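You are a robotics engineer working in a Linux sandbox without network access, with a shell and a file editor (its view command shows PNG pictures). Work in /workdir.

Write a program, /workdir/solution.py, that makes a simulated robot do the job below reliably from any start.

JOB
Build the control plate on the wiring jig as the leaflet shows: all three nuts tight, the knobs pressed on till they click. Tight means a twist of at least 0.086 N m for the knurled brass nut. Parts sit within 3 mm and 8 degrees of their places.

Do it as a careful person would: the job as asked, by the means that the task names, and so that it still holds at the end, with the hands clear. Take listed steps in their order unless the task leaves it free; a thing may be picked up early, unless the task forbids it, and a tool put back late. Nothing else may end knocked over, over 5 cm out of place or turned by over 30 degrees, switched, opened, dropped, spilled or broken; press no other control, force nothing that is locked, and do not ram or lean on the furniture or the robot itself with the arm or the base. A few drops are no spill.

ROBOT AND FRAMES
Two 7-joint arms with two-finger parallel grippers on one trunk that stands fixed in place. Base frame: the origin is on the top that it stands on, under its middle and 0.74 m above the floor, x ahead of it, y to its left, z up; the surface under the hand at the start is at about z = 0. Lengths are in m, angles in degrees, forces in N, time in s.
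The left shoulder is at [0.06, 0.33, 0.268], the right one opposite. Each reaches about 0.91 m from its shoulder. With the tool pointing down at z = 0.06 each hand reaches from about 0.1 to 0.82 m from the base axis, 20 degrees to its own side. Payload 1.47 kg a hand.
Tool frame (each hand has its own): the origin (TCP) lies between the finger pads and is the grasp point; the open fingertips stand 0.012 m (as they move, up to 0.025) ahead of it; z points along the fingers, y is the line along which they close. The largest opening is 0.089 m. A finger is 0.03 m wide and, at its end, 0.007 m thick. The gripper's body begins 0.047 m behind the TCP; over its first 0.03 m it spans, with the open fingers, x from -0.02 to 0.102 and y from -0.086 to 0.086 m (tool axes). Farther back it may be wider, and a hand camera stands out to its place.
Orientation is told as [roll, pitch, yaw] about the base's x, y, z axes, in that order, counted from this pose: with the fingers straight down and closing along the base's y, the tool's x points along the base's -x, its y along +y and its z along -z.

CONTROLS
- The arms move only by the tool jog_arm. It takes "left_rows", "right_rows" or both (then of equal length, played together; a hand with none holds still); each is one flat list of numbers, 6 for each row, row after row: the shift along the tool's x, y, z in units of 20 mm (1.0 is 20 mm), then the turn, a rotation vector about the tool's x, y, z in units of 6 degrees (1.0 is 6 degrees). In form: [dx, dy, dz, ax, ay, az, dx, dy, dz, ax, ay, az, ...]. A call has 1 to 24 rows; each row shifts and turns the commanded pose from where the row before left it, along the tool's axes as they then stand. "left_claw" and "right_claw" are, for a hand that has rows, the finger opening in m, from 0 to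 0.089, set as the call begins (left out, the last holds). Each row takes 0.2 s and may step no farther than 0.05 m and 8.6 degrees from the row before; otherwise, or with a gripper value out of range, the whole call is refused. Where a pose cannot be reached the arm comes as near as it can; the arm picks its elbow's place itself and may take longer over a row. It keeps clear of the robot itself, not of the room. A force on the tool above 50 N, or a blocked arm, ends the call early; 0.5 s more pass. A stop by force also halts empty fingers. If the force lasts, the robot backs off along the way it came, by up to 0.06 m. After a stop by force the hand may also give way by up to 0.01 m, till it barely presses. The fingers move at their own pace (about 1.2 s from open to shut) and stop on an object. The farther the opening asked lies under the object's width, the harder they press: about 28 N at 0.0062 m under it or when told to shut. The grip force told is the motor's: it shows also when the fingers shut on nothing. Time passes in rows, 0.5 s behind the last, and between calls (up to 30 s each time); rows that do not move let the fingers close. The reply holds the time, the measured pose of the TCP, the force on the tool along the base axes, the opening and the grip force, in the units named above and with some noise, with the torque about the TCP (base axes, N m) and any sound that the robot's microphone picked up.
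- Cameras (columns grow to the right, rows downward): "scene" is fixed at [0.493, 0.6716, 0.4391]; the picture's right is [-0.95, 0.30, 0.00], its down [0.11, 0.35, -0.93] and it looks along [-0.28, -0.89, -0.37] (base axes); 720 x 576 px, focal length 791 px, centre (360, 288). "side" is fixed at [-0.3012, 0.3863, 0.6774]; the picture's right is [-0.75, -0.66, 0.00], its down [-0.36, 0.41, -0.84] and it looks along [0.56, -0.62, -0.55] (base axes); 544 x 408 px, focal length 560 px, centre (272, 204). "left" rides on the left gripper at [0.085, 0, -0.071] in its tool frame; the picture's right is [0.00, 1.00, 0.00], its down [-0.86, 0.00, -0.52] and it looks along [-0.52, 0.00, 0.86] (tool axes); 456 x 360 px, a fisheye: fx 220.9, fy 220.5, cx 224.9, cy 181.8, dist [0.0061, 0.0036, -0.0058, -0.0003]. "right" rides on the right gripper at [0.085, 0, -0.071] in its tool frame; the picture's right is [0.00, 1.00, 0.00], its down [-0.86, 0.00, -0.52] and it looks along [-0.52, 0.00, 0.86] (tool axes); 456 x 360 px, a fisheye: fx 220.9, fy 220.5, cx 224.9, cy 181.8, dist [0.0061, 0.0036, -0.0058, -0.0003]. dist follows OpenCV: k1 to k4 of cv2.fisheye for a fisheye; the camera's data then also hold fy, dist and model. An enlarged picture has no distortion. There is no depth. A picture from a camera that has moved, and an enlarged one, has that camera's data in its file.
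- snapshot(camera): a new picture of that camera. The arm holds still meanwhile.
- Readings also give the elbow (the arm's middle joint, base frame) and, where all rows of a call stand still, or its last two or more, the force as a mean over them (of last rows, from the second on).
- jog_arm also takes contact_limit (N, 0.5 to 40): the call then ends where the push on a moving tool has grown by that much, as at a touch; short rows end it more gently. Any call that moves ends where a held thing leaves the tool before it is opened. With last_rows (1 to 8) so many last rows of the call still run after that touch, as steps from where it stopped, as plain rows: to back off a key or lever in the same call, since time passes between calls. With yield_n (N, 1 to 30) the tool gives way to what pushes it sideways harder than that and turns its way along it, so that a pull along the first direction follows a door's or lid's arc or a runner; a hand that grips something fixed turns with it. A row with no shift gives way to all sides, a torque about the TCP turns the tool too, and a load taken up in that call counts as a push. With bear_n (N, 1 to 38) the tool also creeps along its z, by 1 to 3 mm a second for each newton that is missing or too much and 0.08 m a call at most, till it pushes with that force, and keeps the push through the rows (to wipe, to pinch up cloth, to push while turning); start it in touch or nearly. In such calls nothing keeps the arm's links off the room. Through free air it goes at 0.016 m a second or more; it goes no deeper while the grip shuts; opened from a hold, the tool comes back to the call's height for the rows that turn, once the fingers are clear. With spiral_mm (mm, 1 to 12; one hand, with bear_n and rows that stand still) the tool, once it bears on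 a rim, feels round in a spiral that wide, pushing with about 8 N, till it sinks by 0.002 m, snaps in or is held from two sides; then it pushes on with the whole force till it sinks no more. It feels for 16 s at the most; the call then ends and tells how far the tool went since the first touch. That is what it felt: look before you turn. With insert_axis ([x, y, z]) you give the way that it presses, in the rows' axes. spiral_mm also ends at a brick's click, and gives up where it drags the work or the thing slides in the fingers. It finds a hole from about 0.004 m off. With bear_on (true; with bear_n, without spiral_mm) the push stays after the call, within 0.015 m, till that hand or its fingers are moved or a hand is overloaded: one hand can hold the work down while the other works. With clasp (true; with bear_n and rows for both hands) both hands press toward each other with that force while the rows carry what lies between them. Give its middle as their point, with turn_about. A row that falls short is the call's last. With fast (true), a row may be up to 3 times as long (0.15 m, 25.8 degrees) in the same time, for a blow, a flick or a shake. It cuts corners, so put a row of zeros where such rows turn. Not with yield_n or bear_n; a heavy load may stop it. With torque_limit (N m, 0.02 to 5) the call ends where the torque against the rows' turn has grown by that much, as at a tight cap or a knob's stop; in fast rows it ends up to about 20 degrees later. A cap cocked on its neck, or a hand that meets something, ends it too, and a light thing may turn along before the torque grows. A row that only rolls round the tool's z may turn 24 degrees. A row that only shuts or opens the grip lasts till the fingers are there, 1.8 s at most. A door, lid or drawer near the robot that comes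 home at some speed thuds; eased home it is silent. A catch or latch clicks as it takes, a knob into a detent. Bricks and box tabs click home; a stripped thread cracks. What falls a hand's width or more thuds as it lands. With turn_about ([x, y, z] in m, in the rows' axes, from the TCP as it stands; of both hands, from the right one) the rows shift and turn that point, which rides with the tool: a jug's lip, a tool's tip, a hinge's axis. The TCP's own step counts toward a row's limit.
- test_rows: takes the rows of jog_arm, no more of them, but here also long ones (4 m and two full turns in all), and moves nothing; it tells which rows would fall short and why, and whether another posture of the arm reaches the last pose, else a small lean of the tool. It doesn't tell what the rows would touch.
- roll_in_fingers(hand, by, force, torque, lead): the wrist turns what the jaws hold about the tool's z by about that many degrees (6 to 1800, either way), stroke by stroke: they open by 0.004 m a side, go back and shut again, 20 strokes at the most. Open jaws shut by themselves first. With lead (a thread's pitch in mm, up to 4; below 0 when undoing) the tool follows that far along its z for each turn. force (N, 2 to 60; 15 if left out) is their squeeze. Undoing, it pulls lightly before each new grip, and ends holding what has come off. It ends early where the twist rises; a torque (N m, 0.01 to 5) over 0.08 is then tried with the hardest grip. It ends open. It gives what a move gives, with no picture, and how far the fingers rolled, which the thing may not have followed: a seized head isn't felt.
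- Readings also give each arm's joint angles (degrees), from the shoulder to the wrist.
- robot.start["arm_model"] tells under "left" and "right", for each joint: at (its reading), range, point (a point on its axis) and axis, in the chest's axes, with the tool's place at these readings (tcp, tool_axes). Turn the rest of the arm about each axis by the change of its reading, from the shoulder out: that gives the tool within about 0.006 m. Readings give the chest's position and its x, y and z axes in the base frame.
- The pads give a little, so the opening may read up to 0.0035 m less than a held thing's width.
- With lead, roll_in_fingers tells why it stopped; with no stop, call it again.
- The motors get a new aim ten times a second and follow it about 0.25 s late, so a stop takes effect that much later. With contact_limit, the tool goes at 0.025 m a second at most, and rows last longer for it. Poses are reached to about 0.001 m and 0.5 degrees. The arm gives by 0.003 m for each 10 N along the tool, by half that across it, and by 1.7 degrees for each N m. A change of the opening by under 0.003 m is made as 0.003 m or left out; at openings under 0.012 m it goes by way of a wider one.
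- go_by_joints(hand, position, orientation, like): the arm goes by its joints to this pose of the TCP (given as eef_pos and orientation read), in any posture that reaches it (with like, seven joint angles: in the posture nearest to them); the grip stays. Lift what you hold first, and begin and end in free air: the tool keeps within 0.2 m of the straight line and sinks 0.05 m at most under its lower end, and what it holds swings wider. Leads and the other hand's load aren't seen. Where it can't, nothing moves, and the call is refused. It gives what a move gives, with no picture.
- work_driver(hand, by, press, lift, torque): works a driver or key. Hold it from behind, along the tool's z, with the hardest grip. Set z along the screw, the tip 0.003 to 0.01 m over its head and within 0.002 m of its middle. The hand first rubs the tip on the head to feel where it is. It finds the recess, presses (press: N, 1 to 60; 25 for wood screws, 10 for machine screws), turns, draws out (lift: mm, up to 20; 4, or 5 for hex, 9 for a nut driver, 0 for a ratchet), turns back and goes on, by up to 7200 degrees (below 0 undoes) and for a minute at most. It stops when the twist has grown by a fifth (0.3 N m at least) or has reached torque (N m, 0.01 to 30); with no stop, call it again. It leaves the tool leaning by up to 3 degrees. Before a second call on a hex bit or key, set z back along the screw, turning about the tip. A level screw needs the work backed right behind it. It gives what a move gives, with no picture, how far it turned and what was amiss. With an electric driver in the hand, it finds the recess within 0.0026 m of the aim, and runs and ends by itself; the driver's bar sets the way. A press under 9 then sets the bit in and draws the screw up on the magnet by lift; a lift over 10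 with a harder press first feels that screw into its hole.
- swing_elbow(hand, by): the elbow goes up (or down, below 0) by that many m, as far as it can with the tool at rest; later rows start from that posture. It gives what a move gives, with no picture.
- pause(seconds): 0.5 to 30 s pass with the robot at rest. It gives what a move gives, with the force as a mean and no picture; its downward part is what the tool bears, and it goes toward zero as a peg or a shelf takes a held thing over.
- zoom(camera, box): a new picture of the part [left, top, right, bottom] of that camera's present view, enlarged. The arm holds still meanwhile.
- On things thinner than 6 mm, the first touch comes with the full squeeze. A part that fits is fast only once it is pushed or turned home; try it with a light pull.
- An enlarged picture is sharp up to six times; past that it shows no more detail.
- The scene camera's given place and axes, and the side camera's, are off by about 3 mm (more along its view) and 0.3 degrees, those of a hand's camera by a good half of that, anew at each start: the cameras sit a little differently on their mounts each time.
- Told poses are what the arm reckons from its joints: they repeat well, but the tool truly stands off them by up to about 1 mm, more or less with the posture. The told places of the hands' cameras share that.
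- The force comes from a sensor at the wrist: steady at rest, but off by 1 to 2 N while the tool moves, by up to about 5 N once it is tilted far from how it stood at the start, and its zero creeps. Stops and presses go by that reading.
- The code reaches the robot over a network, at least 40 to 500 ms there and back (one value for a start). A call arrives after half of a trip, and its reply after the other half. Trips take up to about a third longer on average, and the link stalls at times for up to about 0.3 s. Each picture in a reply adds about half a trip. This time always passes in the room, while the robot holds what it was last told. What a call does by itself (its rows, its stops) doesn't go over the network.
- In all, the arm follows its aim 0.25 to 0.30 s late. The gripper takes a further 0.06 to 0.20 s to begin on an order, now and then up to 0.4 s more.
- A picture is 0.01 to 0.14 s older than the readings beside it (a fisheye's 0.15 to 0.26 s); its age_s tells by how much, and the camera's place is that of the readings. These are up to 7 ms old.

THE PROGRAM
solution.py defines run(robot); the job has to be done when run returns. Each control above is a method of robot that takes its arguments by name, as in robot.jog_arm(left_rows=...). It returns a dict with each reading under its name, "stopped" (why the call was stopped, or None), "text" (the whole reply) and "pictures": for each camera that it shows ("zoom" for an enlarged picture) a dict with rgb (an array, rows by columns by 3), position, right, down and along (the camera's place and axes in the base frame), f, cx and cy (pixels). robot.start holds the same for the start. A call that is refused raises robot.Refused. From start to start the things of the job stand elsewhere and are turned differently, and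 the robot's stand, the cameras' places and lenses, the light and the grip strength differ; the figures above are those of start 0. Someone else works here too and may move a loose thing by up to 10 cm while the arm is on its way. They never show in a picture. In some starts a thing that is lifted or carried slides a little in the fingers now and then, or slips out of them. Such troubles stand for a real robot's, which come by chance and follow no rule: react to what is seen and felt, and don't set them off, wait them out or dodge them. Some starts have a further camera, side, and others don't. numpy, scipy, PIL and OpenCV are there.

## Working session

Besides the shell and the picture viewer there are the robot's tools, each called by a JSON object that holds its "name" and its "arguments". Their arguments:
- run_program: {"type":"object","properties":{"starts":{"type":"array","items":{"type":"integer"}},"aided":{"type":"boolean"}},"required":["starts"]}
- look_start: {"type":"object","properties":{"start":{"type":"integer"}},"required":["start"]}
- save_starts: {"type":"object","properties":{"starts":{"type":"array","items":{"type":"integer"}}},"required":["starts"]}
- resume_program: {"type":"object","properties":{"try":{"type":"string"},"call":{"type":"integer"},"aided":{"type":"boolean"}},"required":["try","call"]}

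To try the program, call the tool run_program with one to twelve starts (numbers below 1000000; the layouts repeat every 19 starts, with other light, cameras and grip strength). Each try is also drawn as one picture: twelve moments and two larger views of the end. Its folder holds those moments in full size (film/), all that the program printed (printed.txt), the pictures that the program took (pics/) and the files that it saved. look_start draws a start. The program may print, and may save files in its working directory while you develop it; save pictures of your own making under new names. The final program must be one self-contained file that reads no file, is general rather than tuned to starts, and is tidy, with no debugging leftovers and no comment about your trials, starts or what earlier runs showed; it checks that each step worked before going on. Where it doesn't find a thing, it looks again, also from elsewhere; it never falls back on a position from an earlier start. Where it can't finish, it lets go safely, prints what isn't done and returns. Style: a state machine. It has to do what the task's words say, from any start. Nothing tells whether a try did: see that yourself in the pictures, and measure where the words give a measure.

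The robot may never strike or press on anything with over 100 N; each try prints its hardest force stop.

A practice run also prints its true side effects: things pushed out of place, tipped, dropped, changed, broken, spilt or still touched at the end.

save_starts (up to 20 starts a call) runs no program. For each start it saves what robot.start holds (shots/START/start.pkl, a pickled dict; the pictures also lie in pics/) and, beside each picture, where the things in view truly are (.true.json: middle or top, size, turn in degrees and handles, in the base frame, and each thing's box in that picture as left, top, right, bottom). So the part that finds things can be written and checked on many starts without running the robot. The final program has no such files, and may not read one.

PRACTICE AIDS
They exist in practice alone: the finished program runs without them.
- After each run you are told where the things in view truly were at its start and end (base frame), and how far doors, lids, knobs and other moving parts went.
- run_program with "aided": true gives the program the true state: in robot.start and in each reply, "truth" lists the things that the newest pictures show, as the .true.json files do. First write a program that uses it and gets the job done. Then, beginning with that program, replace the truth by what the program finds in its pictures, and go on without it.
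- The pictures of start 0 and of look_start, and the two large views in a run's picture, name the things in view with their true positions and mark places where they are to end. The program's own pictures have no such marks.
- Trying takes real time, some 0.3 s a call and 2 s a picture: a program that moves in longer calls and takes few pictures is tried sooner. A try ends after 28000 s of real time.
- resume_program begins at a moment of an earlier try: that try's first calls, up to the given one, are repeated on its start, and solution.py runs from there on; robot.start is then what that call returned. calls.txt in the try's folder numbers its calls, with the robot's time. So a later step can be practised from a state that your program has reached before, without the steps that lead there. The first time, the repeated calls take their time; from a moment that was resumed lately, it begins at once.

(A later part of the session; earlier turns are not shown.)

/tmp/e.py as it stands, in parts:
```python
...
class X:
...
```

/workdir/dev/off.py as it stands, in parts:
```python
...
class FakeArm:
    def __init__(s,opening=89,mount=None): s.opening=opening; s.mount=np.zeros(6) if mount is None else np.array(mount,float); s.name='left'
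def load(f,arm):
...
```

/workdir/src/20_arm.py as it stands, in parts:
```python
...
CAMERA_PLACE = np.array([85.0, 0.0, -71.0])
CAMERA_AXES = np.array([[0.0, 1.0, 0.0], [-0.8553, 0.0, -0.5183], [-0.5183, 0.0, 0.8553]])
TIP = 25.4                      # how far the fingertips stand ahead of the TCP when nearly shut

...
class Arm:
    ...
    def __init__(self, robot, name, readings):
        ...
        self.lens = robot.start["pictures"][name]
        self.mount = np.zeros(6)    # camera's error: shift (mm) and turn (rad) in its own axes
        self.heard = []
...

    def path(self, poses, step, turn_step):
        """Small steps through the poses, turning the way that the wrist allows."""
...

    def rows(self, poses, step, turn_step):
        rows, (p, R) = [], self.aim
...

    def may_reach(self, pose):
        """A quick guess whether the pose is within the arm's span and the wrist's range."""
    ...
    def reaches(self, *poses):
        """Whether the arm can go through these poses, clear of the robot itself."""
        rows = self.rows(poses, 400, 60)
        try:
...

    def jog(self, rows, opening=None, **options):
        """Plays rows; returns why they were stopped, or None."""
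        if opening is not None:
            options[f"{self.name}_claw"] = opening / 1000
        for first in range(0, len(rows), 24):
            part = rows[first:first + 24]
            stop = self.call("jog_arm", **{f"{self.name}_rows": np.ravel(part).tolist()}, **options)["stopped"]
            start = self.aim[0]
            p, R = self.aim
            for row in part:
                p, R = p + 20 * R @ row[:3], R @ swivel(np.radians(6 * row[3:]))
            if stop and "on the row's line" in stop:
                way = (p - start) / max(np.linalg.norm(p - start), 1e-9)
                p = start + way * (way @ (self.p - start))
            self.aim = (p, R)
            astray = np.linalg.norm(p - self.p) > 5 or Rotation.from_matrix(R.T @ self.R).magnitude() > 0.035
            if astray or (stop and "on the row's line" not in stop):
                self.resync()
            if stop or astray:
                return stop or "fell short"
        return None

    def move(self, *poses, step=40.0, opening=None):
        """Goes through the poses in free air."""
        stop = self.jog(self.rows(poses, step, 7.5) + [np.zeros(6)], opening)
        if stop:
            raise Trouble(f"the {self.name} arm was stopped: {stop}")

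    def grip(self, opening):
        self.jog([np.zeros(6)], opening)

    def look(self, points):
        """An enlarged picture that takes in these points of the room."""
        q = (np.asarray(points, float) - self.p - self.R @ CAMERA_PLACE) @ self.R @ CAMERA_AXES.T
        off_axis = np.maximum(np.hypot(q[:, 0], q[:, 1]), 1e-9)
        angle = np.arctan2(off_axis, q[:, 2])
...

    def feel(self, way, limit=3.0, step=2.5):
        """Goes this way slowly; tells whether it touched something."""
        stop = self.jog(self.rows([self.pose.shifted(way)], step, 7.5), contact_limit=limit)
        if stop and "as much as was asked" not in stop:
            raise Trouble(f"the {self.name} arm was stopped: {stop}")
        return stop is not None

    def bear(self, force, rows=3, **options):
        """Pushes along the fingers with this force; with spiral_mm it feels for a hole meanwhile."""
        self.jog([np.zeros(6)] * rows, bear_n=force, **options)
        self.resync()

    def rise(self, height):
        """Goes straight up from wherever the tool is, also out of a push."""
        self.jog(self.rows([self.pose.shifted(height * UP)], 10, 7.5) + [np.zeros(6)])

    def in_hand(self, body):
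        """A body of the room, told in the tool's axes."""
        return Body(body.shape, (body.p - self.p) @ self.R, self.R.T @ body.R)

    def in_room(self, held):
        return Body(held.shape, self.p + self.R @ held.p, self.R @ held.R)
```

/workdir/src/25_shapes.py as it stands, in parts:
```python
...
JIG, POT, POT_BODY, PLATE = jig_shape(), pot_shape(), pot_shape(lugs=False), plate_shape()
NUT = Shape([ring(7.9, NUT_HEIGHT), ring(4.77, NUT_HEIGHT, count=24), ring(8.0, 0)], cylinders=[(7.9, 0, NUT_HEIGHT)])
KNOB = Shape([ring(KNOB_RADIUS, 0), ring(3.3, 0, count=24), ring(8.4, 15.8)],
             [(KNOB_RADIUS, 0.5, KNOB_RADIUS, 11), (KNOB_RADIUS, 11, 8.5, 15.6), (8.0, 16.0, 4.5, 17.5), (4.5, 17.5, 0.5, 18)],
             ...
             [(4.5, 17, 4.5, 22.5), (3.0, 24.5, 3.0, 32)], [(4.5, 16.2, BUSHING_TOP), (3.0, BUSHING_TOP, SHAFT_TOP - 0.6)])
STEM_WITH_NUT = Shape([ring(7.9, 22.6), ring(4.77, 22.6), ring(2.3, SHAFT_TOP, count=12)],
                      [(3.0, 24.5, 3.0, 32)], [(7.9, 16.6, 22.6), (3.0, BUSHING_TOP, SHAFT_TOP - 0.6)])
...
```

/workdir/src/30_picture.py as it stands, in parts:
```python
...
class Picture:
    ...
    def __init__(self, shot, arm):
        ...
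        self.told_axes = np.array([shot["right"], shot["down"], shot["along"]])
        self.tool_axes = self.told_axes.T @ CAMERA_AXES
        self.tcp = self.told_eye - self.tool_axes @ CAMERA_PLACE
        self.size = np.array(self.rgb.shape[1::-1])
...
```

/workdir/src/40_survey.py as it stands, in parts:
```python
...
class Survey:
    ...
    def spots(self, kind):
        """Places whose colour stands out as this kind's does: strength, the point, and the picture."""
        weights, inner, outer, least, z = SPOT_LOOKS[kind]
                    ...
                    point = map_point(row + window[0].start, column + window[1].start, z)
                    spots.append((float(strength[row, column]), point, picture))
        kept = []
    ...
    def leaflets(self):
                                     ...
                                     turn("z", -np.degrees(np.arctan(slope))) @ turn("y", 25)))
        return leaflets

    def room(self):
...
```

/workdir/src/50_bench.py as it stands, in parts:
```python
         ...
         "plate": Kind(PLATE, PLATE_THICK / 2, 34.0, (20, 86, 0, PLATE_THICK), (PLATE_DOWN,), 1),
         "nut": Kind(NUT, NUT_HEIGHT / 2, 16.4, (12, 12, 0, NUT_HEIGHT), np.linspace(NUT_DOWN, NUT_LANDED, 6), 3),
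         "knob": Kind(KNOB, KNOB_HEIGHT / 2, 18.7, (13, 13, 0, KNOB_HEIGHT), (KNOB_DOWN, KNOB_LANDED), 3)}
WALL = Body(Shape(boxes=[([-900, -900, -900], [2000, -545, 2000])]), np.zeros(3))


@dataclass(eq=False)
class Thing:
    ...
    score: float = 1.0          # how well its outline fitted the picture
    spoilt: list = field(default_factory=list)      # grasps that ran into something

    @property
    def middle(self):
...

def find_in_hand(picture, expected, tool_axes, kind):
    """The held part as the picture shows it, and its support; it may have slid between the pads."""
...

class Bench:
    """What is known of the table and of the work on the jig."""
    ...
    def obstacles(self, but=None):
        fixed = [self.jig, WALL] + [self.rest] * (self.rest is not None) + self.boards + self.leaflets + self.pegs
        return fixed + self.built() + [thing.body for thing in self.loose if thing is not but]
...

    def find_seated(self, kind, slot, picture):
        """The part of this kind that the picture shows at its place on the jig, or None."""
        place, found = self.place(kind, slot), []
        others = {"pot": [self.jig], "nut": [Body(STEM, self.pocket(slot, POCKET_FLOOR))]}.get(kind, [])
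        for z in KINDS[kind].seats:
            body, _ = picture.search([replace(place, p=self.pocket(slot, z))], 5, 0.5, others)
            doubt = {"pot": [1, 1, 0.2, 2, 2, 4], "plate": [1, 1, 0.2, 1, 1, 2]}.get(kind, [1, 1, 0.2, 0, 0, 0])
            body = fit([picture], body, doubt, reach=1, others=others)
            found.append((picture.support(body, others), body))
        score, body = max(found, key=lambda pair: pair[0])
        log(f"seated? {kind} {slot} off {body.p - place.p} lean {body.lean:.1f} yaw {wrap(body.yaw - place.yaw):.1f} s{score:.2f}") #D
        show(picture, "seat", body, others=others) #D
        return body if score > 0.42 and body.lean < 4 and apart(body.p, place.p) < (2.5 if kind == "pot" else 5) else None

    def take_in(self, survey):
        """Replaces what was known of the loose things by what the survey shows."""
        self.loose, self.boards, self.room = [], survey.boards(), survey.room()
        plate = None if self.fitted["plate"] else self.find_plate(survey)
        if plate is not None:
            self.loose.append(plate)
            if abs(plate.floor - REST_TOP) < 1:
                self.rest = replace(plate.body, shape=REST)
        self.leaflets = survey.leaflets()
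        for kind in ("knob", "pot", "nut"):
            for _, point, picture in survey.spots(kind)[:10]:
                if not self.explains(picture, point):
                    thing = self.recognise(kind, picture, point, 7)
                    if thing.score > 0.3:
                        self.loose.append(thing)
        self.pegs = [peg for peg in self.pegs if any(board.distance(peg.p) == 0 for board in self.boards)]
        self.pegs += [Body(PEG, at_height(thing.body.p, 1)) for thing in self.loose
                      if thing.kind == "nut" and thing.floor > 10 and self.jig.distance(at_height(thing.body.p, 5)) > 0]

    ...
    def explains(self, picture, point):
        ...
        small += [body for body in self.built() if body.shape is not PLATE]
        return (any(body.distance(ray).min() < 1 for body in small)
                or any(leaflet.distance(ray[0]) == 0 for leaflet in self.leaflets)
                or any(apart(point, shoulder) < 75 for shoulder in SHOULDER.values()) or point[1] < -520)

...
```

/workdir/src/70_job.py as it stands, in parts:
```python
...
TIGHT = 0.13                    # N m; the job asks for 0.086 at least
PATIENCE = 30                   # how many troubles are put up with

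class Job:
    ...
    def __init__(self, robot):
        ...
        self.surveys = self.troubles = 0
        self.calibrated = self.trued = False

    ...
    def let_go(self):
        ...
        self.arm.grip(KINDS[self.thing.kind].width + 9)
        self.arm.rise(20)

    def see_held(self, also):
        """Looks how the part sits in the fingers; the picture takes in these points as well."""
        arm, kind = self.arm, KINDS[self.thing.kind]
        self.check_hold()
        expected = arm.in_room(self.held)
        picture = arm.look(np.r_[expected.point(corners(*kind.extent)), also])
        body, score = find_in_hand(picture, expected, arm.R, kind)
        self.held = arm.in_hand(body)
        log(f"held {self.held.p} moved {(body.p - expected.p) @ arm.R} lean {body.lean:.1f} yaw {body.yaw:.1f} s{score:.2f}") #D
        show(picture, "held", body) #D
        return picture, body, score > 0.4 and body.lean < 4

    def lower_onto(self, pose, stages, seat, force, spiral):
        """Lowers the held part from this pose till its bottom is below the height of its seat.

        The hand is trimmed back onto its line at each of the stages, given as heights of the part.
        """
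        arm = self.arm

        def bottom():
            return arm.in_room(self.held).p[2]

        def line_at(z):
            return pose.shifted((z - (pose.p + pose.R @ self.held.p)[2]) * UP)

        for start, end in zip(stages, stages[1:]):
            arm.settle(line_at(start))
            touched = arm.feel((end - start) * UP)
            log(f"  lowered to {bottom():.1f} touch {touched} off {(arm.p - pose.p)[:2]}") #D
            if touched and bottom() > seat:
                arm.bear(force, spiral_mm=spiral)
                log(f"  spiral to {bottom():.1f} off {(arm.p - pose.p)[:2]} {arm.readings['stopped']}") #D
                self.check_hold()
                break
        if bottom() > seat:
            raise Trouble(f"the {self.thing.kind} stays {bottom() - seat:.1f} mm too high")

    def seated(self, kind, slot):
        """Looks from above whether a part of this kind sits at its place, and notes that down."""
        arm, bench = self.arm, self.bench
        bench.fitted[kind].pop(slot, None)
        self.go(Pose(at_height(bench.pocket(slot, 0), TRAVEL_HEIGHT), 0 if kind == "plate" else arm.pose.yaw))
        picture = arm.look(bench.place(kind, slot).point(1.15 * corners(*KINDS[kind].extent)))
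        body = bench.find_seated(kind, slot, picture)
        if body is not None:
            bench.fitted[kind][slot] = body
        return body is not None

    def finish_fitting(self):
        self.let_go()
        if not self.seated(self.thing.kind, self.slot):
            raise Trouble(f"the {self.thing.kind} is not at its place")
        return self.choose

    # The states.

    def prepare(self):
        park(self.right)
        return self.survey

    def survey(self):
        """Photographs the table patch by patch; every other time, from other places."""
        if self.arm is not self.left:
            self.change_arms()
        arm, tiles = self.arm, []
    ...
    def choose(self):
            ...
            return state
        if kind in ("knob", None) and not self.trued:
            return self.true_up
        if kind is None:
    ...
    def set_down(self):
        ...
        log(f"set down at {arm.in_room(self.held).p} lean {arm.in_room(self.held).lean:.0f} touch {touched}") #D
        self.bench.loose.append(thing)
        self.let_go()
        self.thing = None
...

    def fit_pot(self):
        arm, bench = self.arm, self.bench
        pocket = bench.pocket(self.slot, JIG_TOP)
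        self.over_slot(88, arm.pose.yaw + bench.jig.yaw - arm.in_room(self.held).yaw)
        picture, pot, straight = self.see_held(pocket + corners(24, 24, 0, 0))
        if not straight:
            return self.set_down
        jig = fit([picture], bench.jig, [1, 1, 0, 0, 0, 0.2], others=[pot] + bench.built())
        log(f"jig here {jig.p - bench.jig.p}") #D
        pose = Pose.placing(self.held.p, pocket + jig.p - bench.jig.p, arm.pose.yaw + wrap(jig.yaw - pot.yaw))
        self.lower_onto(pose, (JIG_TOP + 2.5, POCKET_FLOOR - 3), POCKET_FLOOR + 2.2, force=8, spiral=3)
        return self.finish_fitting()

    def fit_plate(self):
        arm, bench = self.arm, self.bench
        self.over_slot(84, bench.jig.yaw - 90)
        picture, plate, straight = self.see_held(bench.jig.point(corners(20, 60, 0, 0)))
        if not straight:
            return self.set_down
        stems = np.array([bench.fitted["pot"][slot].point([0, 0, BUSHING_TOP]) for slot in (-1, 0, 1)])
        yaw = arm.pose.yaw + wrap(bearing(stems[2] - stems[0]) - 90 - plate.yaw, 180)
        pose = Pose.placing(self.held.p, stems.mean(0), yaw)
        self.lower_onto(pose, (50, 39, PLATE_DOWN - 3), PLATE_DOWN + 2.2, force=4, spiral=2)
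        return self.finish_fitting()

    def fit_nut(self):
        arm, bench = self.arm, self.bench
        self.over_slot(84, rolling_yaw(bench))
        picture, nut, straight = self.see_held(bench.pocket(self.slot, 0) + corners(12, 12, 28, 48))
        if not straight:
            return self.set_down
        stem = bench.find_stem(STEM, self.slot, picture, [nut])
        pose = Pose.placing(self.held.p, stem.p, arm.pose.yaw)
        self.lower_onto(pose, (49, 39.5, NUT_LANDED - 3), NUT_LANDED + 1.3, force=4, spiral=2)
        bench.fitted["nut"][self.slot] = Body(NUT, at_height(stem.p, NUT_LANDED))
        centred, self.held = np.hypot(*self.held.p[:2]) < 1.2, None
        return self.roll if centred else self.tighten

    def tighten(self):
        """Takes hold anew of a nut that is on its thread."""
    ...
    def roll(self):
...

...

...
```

View /workdir/view/m1.png

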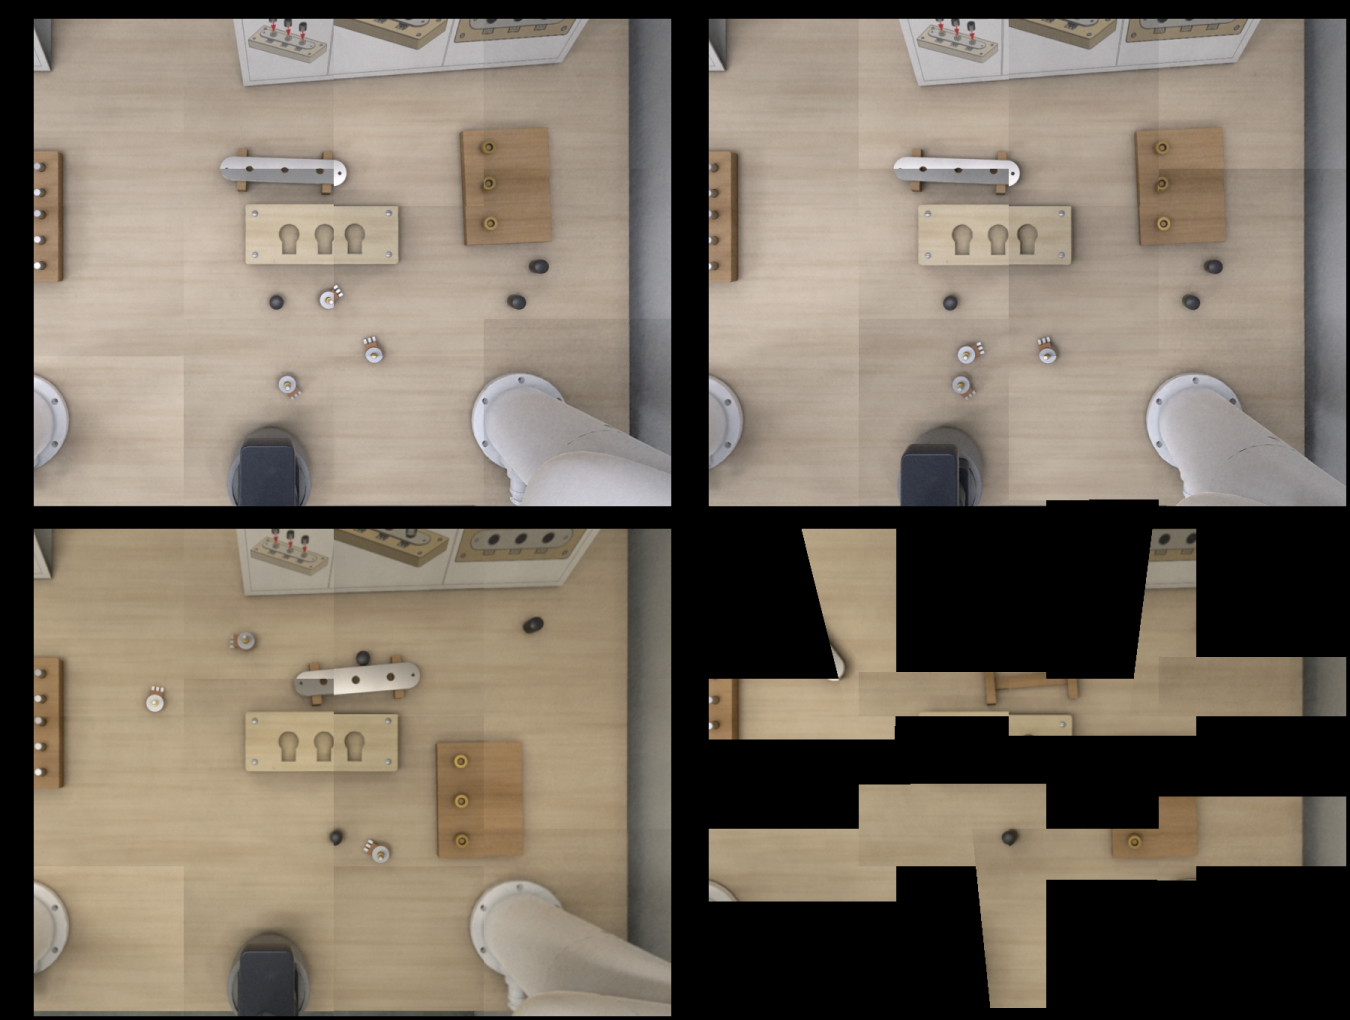

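```bash
cd /workdir; python3 - <<'EOF'
def sub(p,*pairs):
    s=open(p).read()
    for a,b in pairs:
        assert s.count(a)==1,(p,a,s.count(a))
        s=s.replace(a,b)
    open(p,'w').write(s)
def between(p,a,b,new):
    s=open(p).read(); i=s.index(a); j=s.index(b,i) if b else len(s)
    open(p,'w').write(s[:i]+new+s[j:])
A='src/20_arm.py'
sub(A,('''CAMERA_AXES = np.array([[0.0, 1.0, 0.0], [-0.8553, 0.0, -0.5183], [-0.5183, 0.0, 0.8553]])
''',''),
('''        self.mount = np.zeros(6) ''','''        self.camera_place = (1000 * np.array(self.lens["position"]) - self.p) @ self.R
        self.camera_axes = np.array([self.lens[axis] for axis in ("right", "down", "along")]) @ self.R
        self.mount = np.zeros(6) '''),
('''        """An enlarged picture that takes in these points of the room."""
        q = (np.asarray(points, float) - self.p - self.R @ CAMERA_PLACE) @ self.R @ CAMERA_AXES.T
''','''        """An enlarged picture that takes in these points of the room, once the arm is at rest."""
        self.call("pause", seconds=0.5)
        q = ((np.asarray(points, float) - self.p) @ self.R - self.camera_place) @ self.camera_axes.T
'''))
between(A,'    def rows(self','    def may_reach','''    def rows(self, steps):
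        rows, (p, R) = [], self.aim
        for pose in steps:
            spin = Rotation.from_matrix(R.T @ pose.R).as_rotvec(degrees=True)
            rows.append(np.r_[R.T @ (pose.p - p) / 20, spin / 6])
            p, R = pose.p, pose.R
        return rows

    def astray(self, mm, degrees):
        """Whether the tool is farther than this from the commanded pose."""
        p, R = self.aim
        return np.linalg.norm(p - self.p) > mm or np.degrees(Rotation.from_matrix(R.T @ self.R).magnitude()) > degrees

''')
sub(A,('rows = self.rows(poses, 400, 60)','rows = self.rows(self.path(poses, 400, 60))'),
('def path(self, poses, step, turn_step):','def path(self, poses, step, turn_step=7.0):'))
between(A,'    def jog(self','    def grip','''    def jog(self, rows, opening=None, **options):
        """Plays up to 24 rows; returns why they were stopped, or None."""
        if opening is not None:
            options[f"{self.name}_claw"] = opening / 1000
        stop = self.call("jog_arm", **{f"{self.name}_rows": np.ravel(rows).tolist()}, **options)["stopped"]
        start, R = self.aim
        p = start
        for row in rows:
            p, R = p + 20 * R @ row[:3], R @ swivel(np.radians(6 * row[3:]))
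        if stop and "on the row's line" in stop:
            way = (p - start) / max(np.linalg.norm(p - start), 1e-9)
            p = start + way * (way @ (self.p - start))
        self.aim = (p, R)
        if stop and "on the row's line" not in stop:
            self.resync()
        return stop

    def move(self, *poses, step=36.0, opening=None):
        """Goes through the poses in free air."""
        steps, mends = self.path(poses, step), 0
        while steps:
            stop = self.jog(self.rows(steps[:23]) + [np.zeros(6)], opening)
            steps = steps[23:]
            if stop or self.astray(12, 4) or mends > 3:
                log("move", stop, self.p, self.aim[0], mends) #D
                self.resync()
                raise Trouble(f"the {self.name} arm was stopped: {stop or 'it fell short'}")
            if self.astray(1.8, 0.7):
                self.resync()
                mends += not steps
                steps = self.path(steps[:1] or poses[-1:], step) + steps[1:]

''')
between(A,'    def feel(self','    def in_hand','''    def feel(self, way, limit=3.0, step=2.5):
        """Goes this way slowly; tells whether it touched something."""
        steps = self.path([self.pose.shifted(way)], step)
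        for first in range(0, len(steps), 24):
            stop = self.jog(self.rows(steps[first:first + 24]), contact_limit=limit)
            if stop and "as much as was asked" not in stop:
                raise Trouble(f"the {self.name} arm was stopped: {stop}")
            if stop:
                return True
        return False

    def bear(self, force, rows=3, **options):
        """Pushes along the fingers with this force; with spiral_mm it feels for a hole meanwhile."""
        self.jog([np.zeros(6)] * rows, bear_n=force, **options)
        self.resync()

    def rise(self, height):
        """Goes straight up from wherever the tool is, also out of a push."""
        self.jog(self.rows(self.path([self.pose.shifted(height * UP)], max(10, height / 20))) + [np.zeros(6)])
        if self.astray(1.8, 0.7):
            self.resync()

''')
P='src/30_picture.py'
sub(P,('''        self.tool_axes = self.told_axes.T @ CAMERA_AXES
        self.tcp = self.told_eye - self.tool_axes @ CAMERA_PLACE''','''        self.tool_axes = self.told_axes.T @ arm.camera_axes
        self.tcp = self.told_eye - self.tool_axes @ arm.camera_place'''))
sub('dev/off.py',("s.name='left'","s.name='left'; s.camera_place=np.array([85,0,-69.9]); s.camera_axes=np.array([[0.0, 1.0, 0.0], [-0.8553, 0.0, -0.5183], [-0.5183, 0.0, 0.8553]])"))
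H='src/25_shapes.py'
between(H,'NUT = Shape(','KNOB = Shape','''NUT = Shape([ring(7.97, NUT_HEIGHT), ring(4.81, NUT_HEIGHT, count=24), ring(8.1, 0)], cylinders=[(7.9, 0, NUT_HEIGHT)])
''')
between(H,'STEM_WITH_NUT = ','PEG = ','''SHAFT = Shape([ring(2.3, SHAFT_TOP, count=16)], [(3.0, 28.5, 3.0, 32.5)], [(3.0, BUSHING_TOP, SHAFT_TOP - 0.6)])
STEM_WITH_NUT = Shape([ring(7.97, 22.6), ring(4.81, 22.6), ring(2.3, SHAFT_TOP, count=12)],
                      [(3.0, 24.5, 3.0, 32)], [(7.9, 16.6, 22.6), (3.0, BUSHING_TOP, SHAFT_TOP - 0.6)])
''')
B='src/50_bench.py'
between(B,'def find_in_hand','class Bench','''def find_in_hand(picture, expected, kind):
    """The held part as the picture shows it, and its support; it may have slid between the pads.

    One picture tells little of a small part's distance, so that is taken to hang as low as it was gripped.
    """
    axes, middle, guesses = picture.tool_axes, expected.point([0, 0, kind.grip_z]), []
    for along, tilt in product(np.arange(-12, 12.1, 0.75), range(-24, 25, 4)):
        spin = swivel(np.radians(tilt) * axes[:, 1])
        guesses.append(Body(expected.shape, middle + along * axes[:, 0] + spin @ (expected.p - middle), spin @ expected.R))
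    doubt = {PLATE: [2, 1, 2, 1, 3, 2], POT: [2, 1, 0, 1, 3, 4]}.get(kind.shape, [2, 1, 0, 1, 3, 0])
    bodies = [fit([picture], body, doubt, axes=axes) for body in (expected, picture.search(guesses, 0, 1.5)[0])]
    scores = [picture.support(body) for body in bodies]
    best = int(scores[1] > scores[0] + 0.05)
    return bodies[best], scores[best]


''')
between(B,'    def find_seated','    def take_in','''    def find_seated(self, kind, slot, picture):
        """The part of this kind that the picture shows at its place on the jig, or None."""
        place = self.place(kind, slot)
        if kind == "nut":
            body, score = self.find_threaded_nut(slot, picture)
        else:
            others = [self.jig] if kind == "pot" else []
            body, _ = picture.search([place], 5, 0.5, others)
            doubt = {"pot": [1, 1, 0.2, 2, 2, 4], "plate": [1, 1, 0.2, 1, 1, 2], "knob": [1, 1, 0.2, 0, 0, 0]}[kind]
            body = fit([picture], body, doubt, reach=1, others=others)
            score = picture.support(body, others)
            if kind == "pot":
                score = min(score, 0.15 + picture.support(replace(body, shape=SHAFT)))
        log(f"seated? {kind} {slot} off {body.p - place.p} lean {body.lean:.1f} yaw {wrap(body.yaw - place.yaw):.1f} s{score:.2f}") #D
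        show(picture, "seat", body) #D
        return body if score > 0.55 and body.lean < 4 and apart(body.p, place.p) < 5 else None

    def find_threaded_nut(self, slot, picture):
        """A nut around this pocket's stem, and its support; the shaft's end tells how high it sits."""
        stem = Body(SHAFT, self.pocket(slot, POCKET_FLOOR))
        nuts = [Body(NUT, self.pocket(slot, z)) for z in KINDS["nut"].seats]
        nut, _ = picture.search(nuts, 5, 0.5, [stem])
        nut = fit([picture], nut, [1, 1, 0, 0, 0, 0], reach=1, others=[replace(stem, p=at_height(nut.p, stem.p[2]))])
        top = nut.point([0, 0, NUT_HEIGHT])
        stems = [replace(stem, p=at_height(picture.along_ray(top, z + NUT_HEIGHT), stem.p[2])) for z in np.arange(27, 39, 0.25)]
        scores = [picture.support(stem) for stem in stems]
        best = int(np.argmax(scores))
        nut = Body(NUT, at_height(stems[best].p, 27 + 0.25 * best))
        log(f"   shaft s{scores[best]:.2f}") #D
        return nut, min(picture.support(nut, [stems[best]]) + 0.1, scores[best] + 0.15)

''')
sub(B,('''(12, 12, 0, NUT_HEIGHT), np.linspace(NUT_DOWN, NUT_LANDED, 6), 3)''','''(12, 12, 0, 18), (NUT_DOWN, 32, NUT_LANDED), 3)'''),
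('''WALL = Body(Shape(boxes=[([-900, -900, -900], [2000, -545, 2000])]), np.zeros(3))
''','''WALL = Body(Shape(boxes=[([-900, -900, -900], [2000, -545, 2000])]), np.zeros(3))
STANDS = [Body(Shape(cylinders=[(68, 0, 20), (60, 20, 330)]), at_height(shoulder, 0)) for shoulder in SHOULDER.values()]
STANDS.append(Body(Shape(cylinders=[(58, 0, 130)]), np.array([-10.0, 0.0, 0.0])))
'''),
('''        fixed = [self.jig, WALL] + [self.rest]''','''        fixed = [self.jig, WALL] + STANDS + [self.rest]'''),
('''            for _, point, picture in survey.spots(kind)[:10]:
                if not self.explains(picture, point):
                    thing = self.recognise(kind, picture, point, 7)
                    if thing.score > 0.3:
''','''            for strength, point, picture in survey.spots(kind)[:16]:
                if not self.explains(picture, point):
                    thing = self.recognise(kind, picture, point, 7)
                    thing.score *= min(strength, 1.6) / 1.6
                    if thing.score > 0.33:
'''),
('''        return (any(body.distance(ray).min() < 1 for body in small)
                or any(leaflet.distance(ray[0]) == 0 for leaflet in self.leaflets)
                or any(apart(point, shoulder) < 75 for shoulder in SHOULDER.values()) or point[1] < -520)''',
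'''        return (any(body.distance(ray).min() < 1 for body in small) or point[1] < -520
                or any(body.shape.hides(body.own(ray[2:3]), body.own(picture.eye))[0] for body in self.leaflets + STANDS))'''),
('''    spoilt: list = field(default_factory=list)      # grasps that ran into something
''','''    spoilt: list = field(default_factory=list)      # grasps that ran into something
    regrips: int = 0            # how often it has been put down and taken anew
'''))
sub('src/40_survey.py',('spots.append((float(strength[row, column]), point, picture))','spots.append((float(strength[row, column]) / least, point, picture))'),
('''kind's does: strength, the point, and the picture.''','''kind's does: by how much, the point, and the picture.'''),
('''        return leaflets
''','''        return [one for one in leaflets if all(other.distance(one.p) > 0 for other in leaflets if other is not one)]
'''))
J='src/70_job.py'
between(J,'    def see_held','    def seated','''    def see_held(self, also):
        """Looks how the part sits in the fingers; the picture takes in these points as well.

        Returns the picture and the part, or None for a part that has slid too far to be fitted as it is.
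        """
        arm, kind = self.arm, KINDS[self.thing.kind]
        picture = arm.look(np.r_[arm.in_room(self.held).point(corners(*kind.extent)), also])
        self.check_hold()
        expected = arm.in_room(self.held)
        body, score = find_in_hand(picture, expected, kind)
        log(f"held {arm.in_hand(body).p} moved {(body.p - expected.p) @ arm.R} lean {body.lean:.1f} yaw {body.yaw:.1f} s{score:.2f}") #D
        show(picture, "held", body) #D
        if score < 0.4:
            return picture, None
        self.held = arm.in_hand(body)
        leeway = 1 + 0.4 * self.thing.regrips
        slid = kind.shape is not PLATE and abs((body.p - expected.p) @ arm.R[:, 0]) > 1.8 * leeway
        return picture, None if slid or body.lean > 3.5 * leeway else body

    def lower(self, pose, start, end, seat, force, spiral):
        """Lowers the held part along the pose's upright line, from one height of its bottom to another.

        Where it is held up above the height of its seat, it feels around for the hole.  Returns the height reached.
        """
        arm = self.arm
        arm.settle(pose.shifted((start - (pose.p + pose.R @ self.held.p)[2]) * UP))
        touched = arm.feel((end - start) * UP)
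        log(f"  lowered to {arm.in_room(self.held).p[2]:.1f} touch {touched} off {(arm.p - pose.p)[:2]}") #D
        if touched and arm.in_room(self.held).p[2] > seat:
            arm.bear(force, spiral_mm=spiral)
            log(f"  spiral to {arm.in_room(self.held).p[2]:.1f} off {(arm.p - pose.p)[:2]} {arm.readings['stopped']}") #D
        return arm.in_room(self.held).p[2]

    def centre(self, kind, slot):
        """Shuts the fingers on a fitted pot or the plate right at its place, which slides it there."""
        arm, width = self.arm, KINDS[kind].width
        tips = PLATE_DOWN + (1.5 if kind == "pot" else -1.5)
        pose = Pose(at_height(self.bench.jig.point([0.2, PITCH * slot, 0]), tips + tip_ahead(width)), self.bench.jig.yaw - 90)
        self.go(pose.at_height(TRAVEL_HEIGHT))
        arm.move(pose.shifted(26 * UP), opening=width + 16)
        arm.feel(-18 * UP)
        arm.settle(pose.shifted(8 * UP))
        if not arm.feel(-8 * UP):
            arm.grip(width - 3)
            arm.settle(pose)
            arm.grip(width + 9)
        arm.rise(25)

''')
between(J,'    def seated','    # The states','''    def seated(self, kind, slot):
        """Looks from above whether a part of this kind sits at its place, and notes that down."""
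        arm, bench = self.arm, self.bench
        yaw = bench.jig.yaw - 90 if kind == "plate" else arm.pose.yaw
        self.go(Pose(at_height(bench.pocket(slot, 0), TRAVEL_HEIGHT), yaw))
        if kind == "plate":
            arm.grip(60)
        picture = arm.look(bench.place(kind, slot).point(1.15 * corners(*KINDS[kind].extent)))
        body = bench.find_seated(kind, slot, picture)
        bench.fitted[kind].pop(slot, None)
        if body is not None:
            bench.fitted[kind][slot] = body
        return body is not None

    def true_up(self, kind, slot):
        """Sees to it that a pot, or the plate with its pots, has not crept toward the pockets' slots."""
        bench = self.bench
        for attempt in range(4):
            if not self.seated(kind, slot):
                raise Trouble(f"the {kind} is not at its place")
            body, place = bench.fitted[kind][slot], bench.place(kind, slot)
            ends = (-PITCH, PITCH) if kind == "plate" else (0,)
            if attempt == 3 or max(apart(body.point([0, y, 0]), place.point([0, y, 0])) for y in ends) < 1.1 + 0.3 * attempt:
                return
            self.centre(kind, slot)

''')
between(J,'    def fit_pot','    def tighten','''    def fit_pot(self):
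        arm, bench = self.arm, self.bench
        pocket = bench.pocket(self.slot, JIG_TOP)
        self.over_slot(88, arm.pose.yaw + bench.jig.yaw - arm.in_room(self.held).yaw)
        picture, pot = self.see_held(pocket + corners(24, 24, 0, 0))
        if pot is None:
            return self.set_down
        jig = fit([picture], bench.jig, [1, 1, 0, 0, 0, 0.2], others=[pot] + bench.built())
        pose = Pose.placing(self.held.p, pocket + jig.p - bench.jig.p, arm.pose.yaw + wrap(jig.yaw - pot.yaw))
        if self.lower(pose, JIG_TOP + 3, POCKET_FLOOR - 4, seat=POCKET_FLOOR + 2.5, force=8, spiral=3) > POCKET_FLOOR + 3:
            raise Trouble("the pot does not go into its pocket")
        self.let_go()
        self.true_up("pot", self.slot)
        return self.choose

    def fit_plate(self):
        arm, bench = self.arm, self.bench
        self.over_slot(84, bench.jig.yaw - 90)
        _, plate = self.see_held(bench.jig.point(corners(20, 60, 0, 0)))
        if plate is None:
            return self.set_down
        stems = np.array([bench.fitted["pot"][slot].point([0, 0, BUSHING_TOP]) for slot in (-1, 0, 1)])
        yaw = arm.pose.yaw + wrap(bearing(stems[2] - stems[0]) - 90 - plate.yaw, 180)
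        pose = Pose.placing(self.held.p, stems.mean(0), yaw)
        if (self.lower(pose, 52, 40, seat=43, force=4, spiral=3) > 43
                or self.lower(pose, 40, PLATE_DOWN - 4, seat=PLATE_DOWN + 2.5, force=4, spiral=2) > PLATE_DOWN + 3):
            raise Trouble("the plate does not go down over the pots")
        self.let_go()
        self.true_up("plate", 0)
        return self.choose

    def fit_nut(self):
        """Once the nut is over the shaft it may catch on the thread, so it is never lifted from there."""
        arm, bench = self.arm, self.bench
        self.over_slot(86, rolling_yaw(bench))
        picture, nut = self.see_held(bench.pocket(self.slot, 0) + corners(12, 12, 28, 48))
        if nut is None:
            return self.set_down
        stem = bench.find_stem(STEM, self.slot, picture, [nut])
        pose = Pose.placing(self.held.p, stem.p, arm.pose.yaw)
        arm.settle(pose.shifted((51 - stem.p[2]) * UP))
        if arm.feel(-10 * UP):
            raise Trouble("the nut does not pass over the shaft")
        bench.fitted["nut"][self.slot] = Body(NUT, at_height(stem.p, NUT_LANDED))
        self.lower(pose, 41, NUT_LANDED - 4, seat=NUT_LANDED + 1.2, force=4, spiral=2)
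        centred, self.held = np.hypot(*self.held.p[:2]) < 1.5, None
        return self.roll if centred else self.tighten

''')
between(J,'    def true_up(self):','    def press','''    def straighten(self):
        self.true_up("plate", 0)
        self.straight = True
        return self.choose

    def fit_knob(self):
        arm, bench = self.arm, self.bench
        self.over_slot(96, bench.jig.yaw - 90)
        picture, knob = self.see_held(bench.pocket(self.slot, 0) + corners(12, 12, 28, 48))
        if knob is None:
            return self.set_down
        stem = bench.find_stem(STEM_WITH_NUT, self.slot, picture, [knob])
        arm.heard.clear()
        if self.lower(Pose.placing(self.held.p, stem.p, arm.pose.yaw), 51, KNOB_DOWN - 3, seat=42, force=5, spiral=2.5) > 43.5:
            raise Trouble("the knob does not go onto the shaft")
        self.let_go()
        if not self.seated("knob", self.slot):
            raise Trouble("the knob is not on the shaft")
        return self.choose

''')
sub(J,('self.calibrated = self.trued = False','self.calibrated = self.straight = False'),
('''and not self.trued:
            return self.true_up''','''and not self.straight:
            return self.straighten'''),
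('self.trued = len','self.straight = len'),
('''        low = arm.p[2] < NUT_DOWN + TIP + 2.8
        arm.rise(20)
        if not (self.seated("nut", self.slot) and stops == 2 and low):''','''        arm.rise(20)
        if not (self.seated("nut", self.slot) and stops == 2 and self.bench.fitted["nut"][self.slot].p[2] < NUT_DOWN + 2):'''),
('''        if self.held is not None and arm.squeezing:
            arm.rise''','''        if self.thing is not None and self.thing.kind == "nut" and self.slot in self.bench.fitted["nut"]:
            self.held = None
        if self.held is not None and arm.squeezing:
            arm.rise'''),
('''        self.bench.loose.append(thing)
''','''        thing.regrips += 1
        self.bench.loose.append(thing)
'''))
EOF
./build.sh; python3 -m pyflakes solution.py; cat > /tmp/t7.py <<'EOF'
import sys,time; sys.path.insert(0,'/workdir/dev')
from sv import *
for r,i in (('020_start5',0),('020_start5',22),('020_start0',0)):
    sv=survey(r,i); B=S.Bench(); B.jig,sj=sv.flat_shape(S.JIG,22,range(170,191,2)); B.take_in(sv)
    print([(t.kind,t.middle[:2].round().tolist(),round(t.score,2)) for t in B.loose],[(x.p[:2].round().tolist(), round(x.yaw), round(x.shape.boxes[0][1][1])) for x in B.leaflets])
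EOF
python3 /tmp/t7.py
```

```text
[('plate', [389.0, -20.0], 0.9), ('knob', [218.0, -326.0], 0.86), ('knob', [264.0, -355.0], 0.86), ('knob', [217.0, -9.0], 0.69), ('knob', [539.0, 294.0], 0.36), ('pot', [110.0, -23.0], 0.73), ('pot', [149.0, -140.0], 0.74), ('pot', [221.0, -76.0], 0.74), ('nut', [419.0, -284.0], 0.86), ('nut', [368.0, -286.0], 0.93), ('nut', [319.0, -288.0], 0.9)] [([524.0, -178.0], 4, 223)]
[('plate', [389.0, -20.0], 0.9), ('knob', [218.0, -326.0], 0.86), ('knob', [264.0, -355.0], 0.85), ('knob', [217.0, -9.0], 0.72), ('knob', [544.0, 289.0], 0.34), ('pot', [149.0, -30.0], 0.76), ('pot', [110.0, -23.0], 0.74), ('pot', [149.0, -140.0], 0.76), ('nut', [419.0, -283.0], 0.91), ('nut', [368.0, -285.0], 0.9), ('nut', [319.0, -287.0], 0.86)] [([524.0, -177.0], 4, 224)]
[('plate', [391.0, -115.0], 0.92), ('knob', [463.0, -347.0], 0.77), ('knob', [420.0, -124.0], 0.79), ('knob', [184.0, -88.0], 0.66), ('pot', [164.0, -148.0], 0.67), ('pot', [361.0, 152.0], 0.73), ('pot', [442.0, 30.0], 0.68), ('nut', [284.0, -250.0], 0.93), ('nut', [233.0, -251.0], 0.92), ('nut', [182.0, -251.0], 0.93)] [([515.0, -178.0], 2, 222)]
python3.13: No module named pyflakes
```

```bash
cd /workdir; sed -i 's/^PATIENCE = 30 /PATIENCE = 8  /' src/70_job.py; ./build.sh; cat > dev/lint.py <<'EOF'
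"""undefined / unused names, roughly"""
import ast,builtins,sys,re
src=open('/workdir/solution.py').read(); t=ast.parse(src)
defined=set(dir(builtins)); used={}
for n in ast.walk(t):
    if isinstance(n,(ast.FunctionDef,ast.ClassDef)): defined.add(n.name)
    elif isinstance(n,ast.arg): defined.add(n.arg)
    elif isinstance(n,ast.alias): defined.add((n.asname or n.name).split('.')[0])
    elif isinstance(n,ast.ExceptHandler) and n.name: defined.add(n.name)
    elif isinstance(n,ast.Name):
        if isinstance(n.ctx,ast.Store): defined.add(n.id)
        else: used.setdefault(n.id,n.lineno)
print('undefined',[(k,v) for k,v in used.items() if k not in defined])
print('once',[k for k in defined-set(dir(builtins)) if len(re.findall(r'\b'+k+r'\b',src))==1])
attrs={n.attr for n in ast.walk(t) if isinstance(n,ast.Attribute) and isinstance(n.ctx,ast.Load) and isinstance(n.value,ast.Name) and n.value.id in('self','arm','bench','picture','thing','kind','grasp')}
st={n.attr for n in ast.walk(t) if isinstance(n,ast.Attribute) and isinstance(n.ctx,ast.Store)}
print('attrs',attrs-st-defined); print('long',[i+1 for i,l in enumerate(src.split('\n')) if len(l)>125 and not l.endswith('#D')])
EOF
python3 dev/lint.py
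```

```text
undefined []
once ['fit_plate', 'fit_nut', 'fit_knob', 'fit_pot']
attrs set()
long [421, 905, 952, 1299, 1413, 1550]
```

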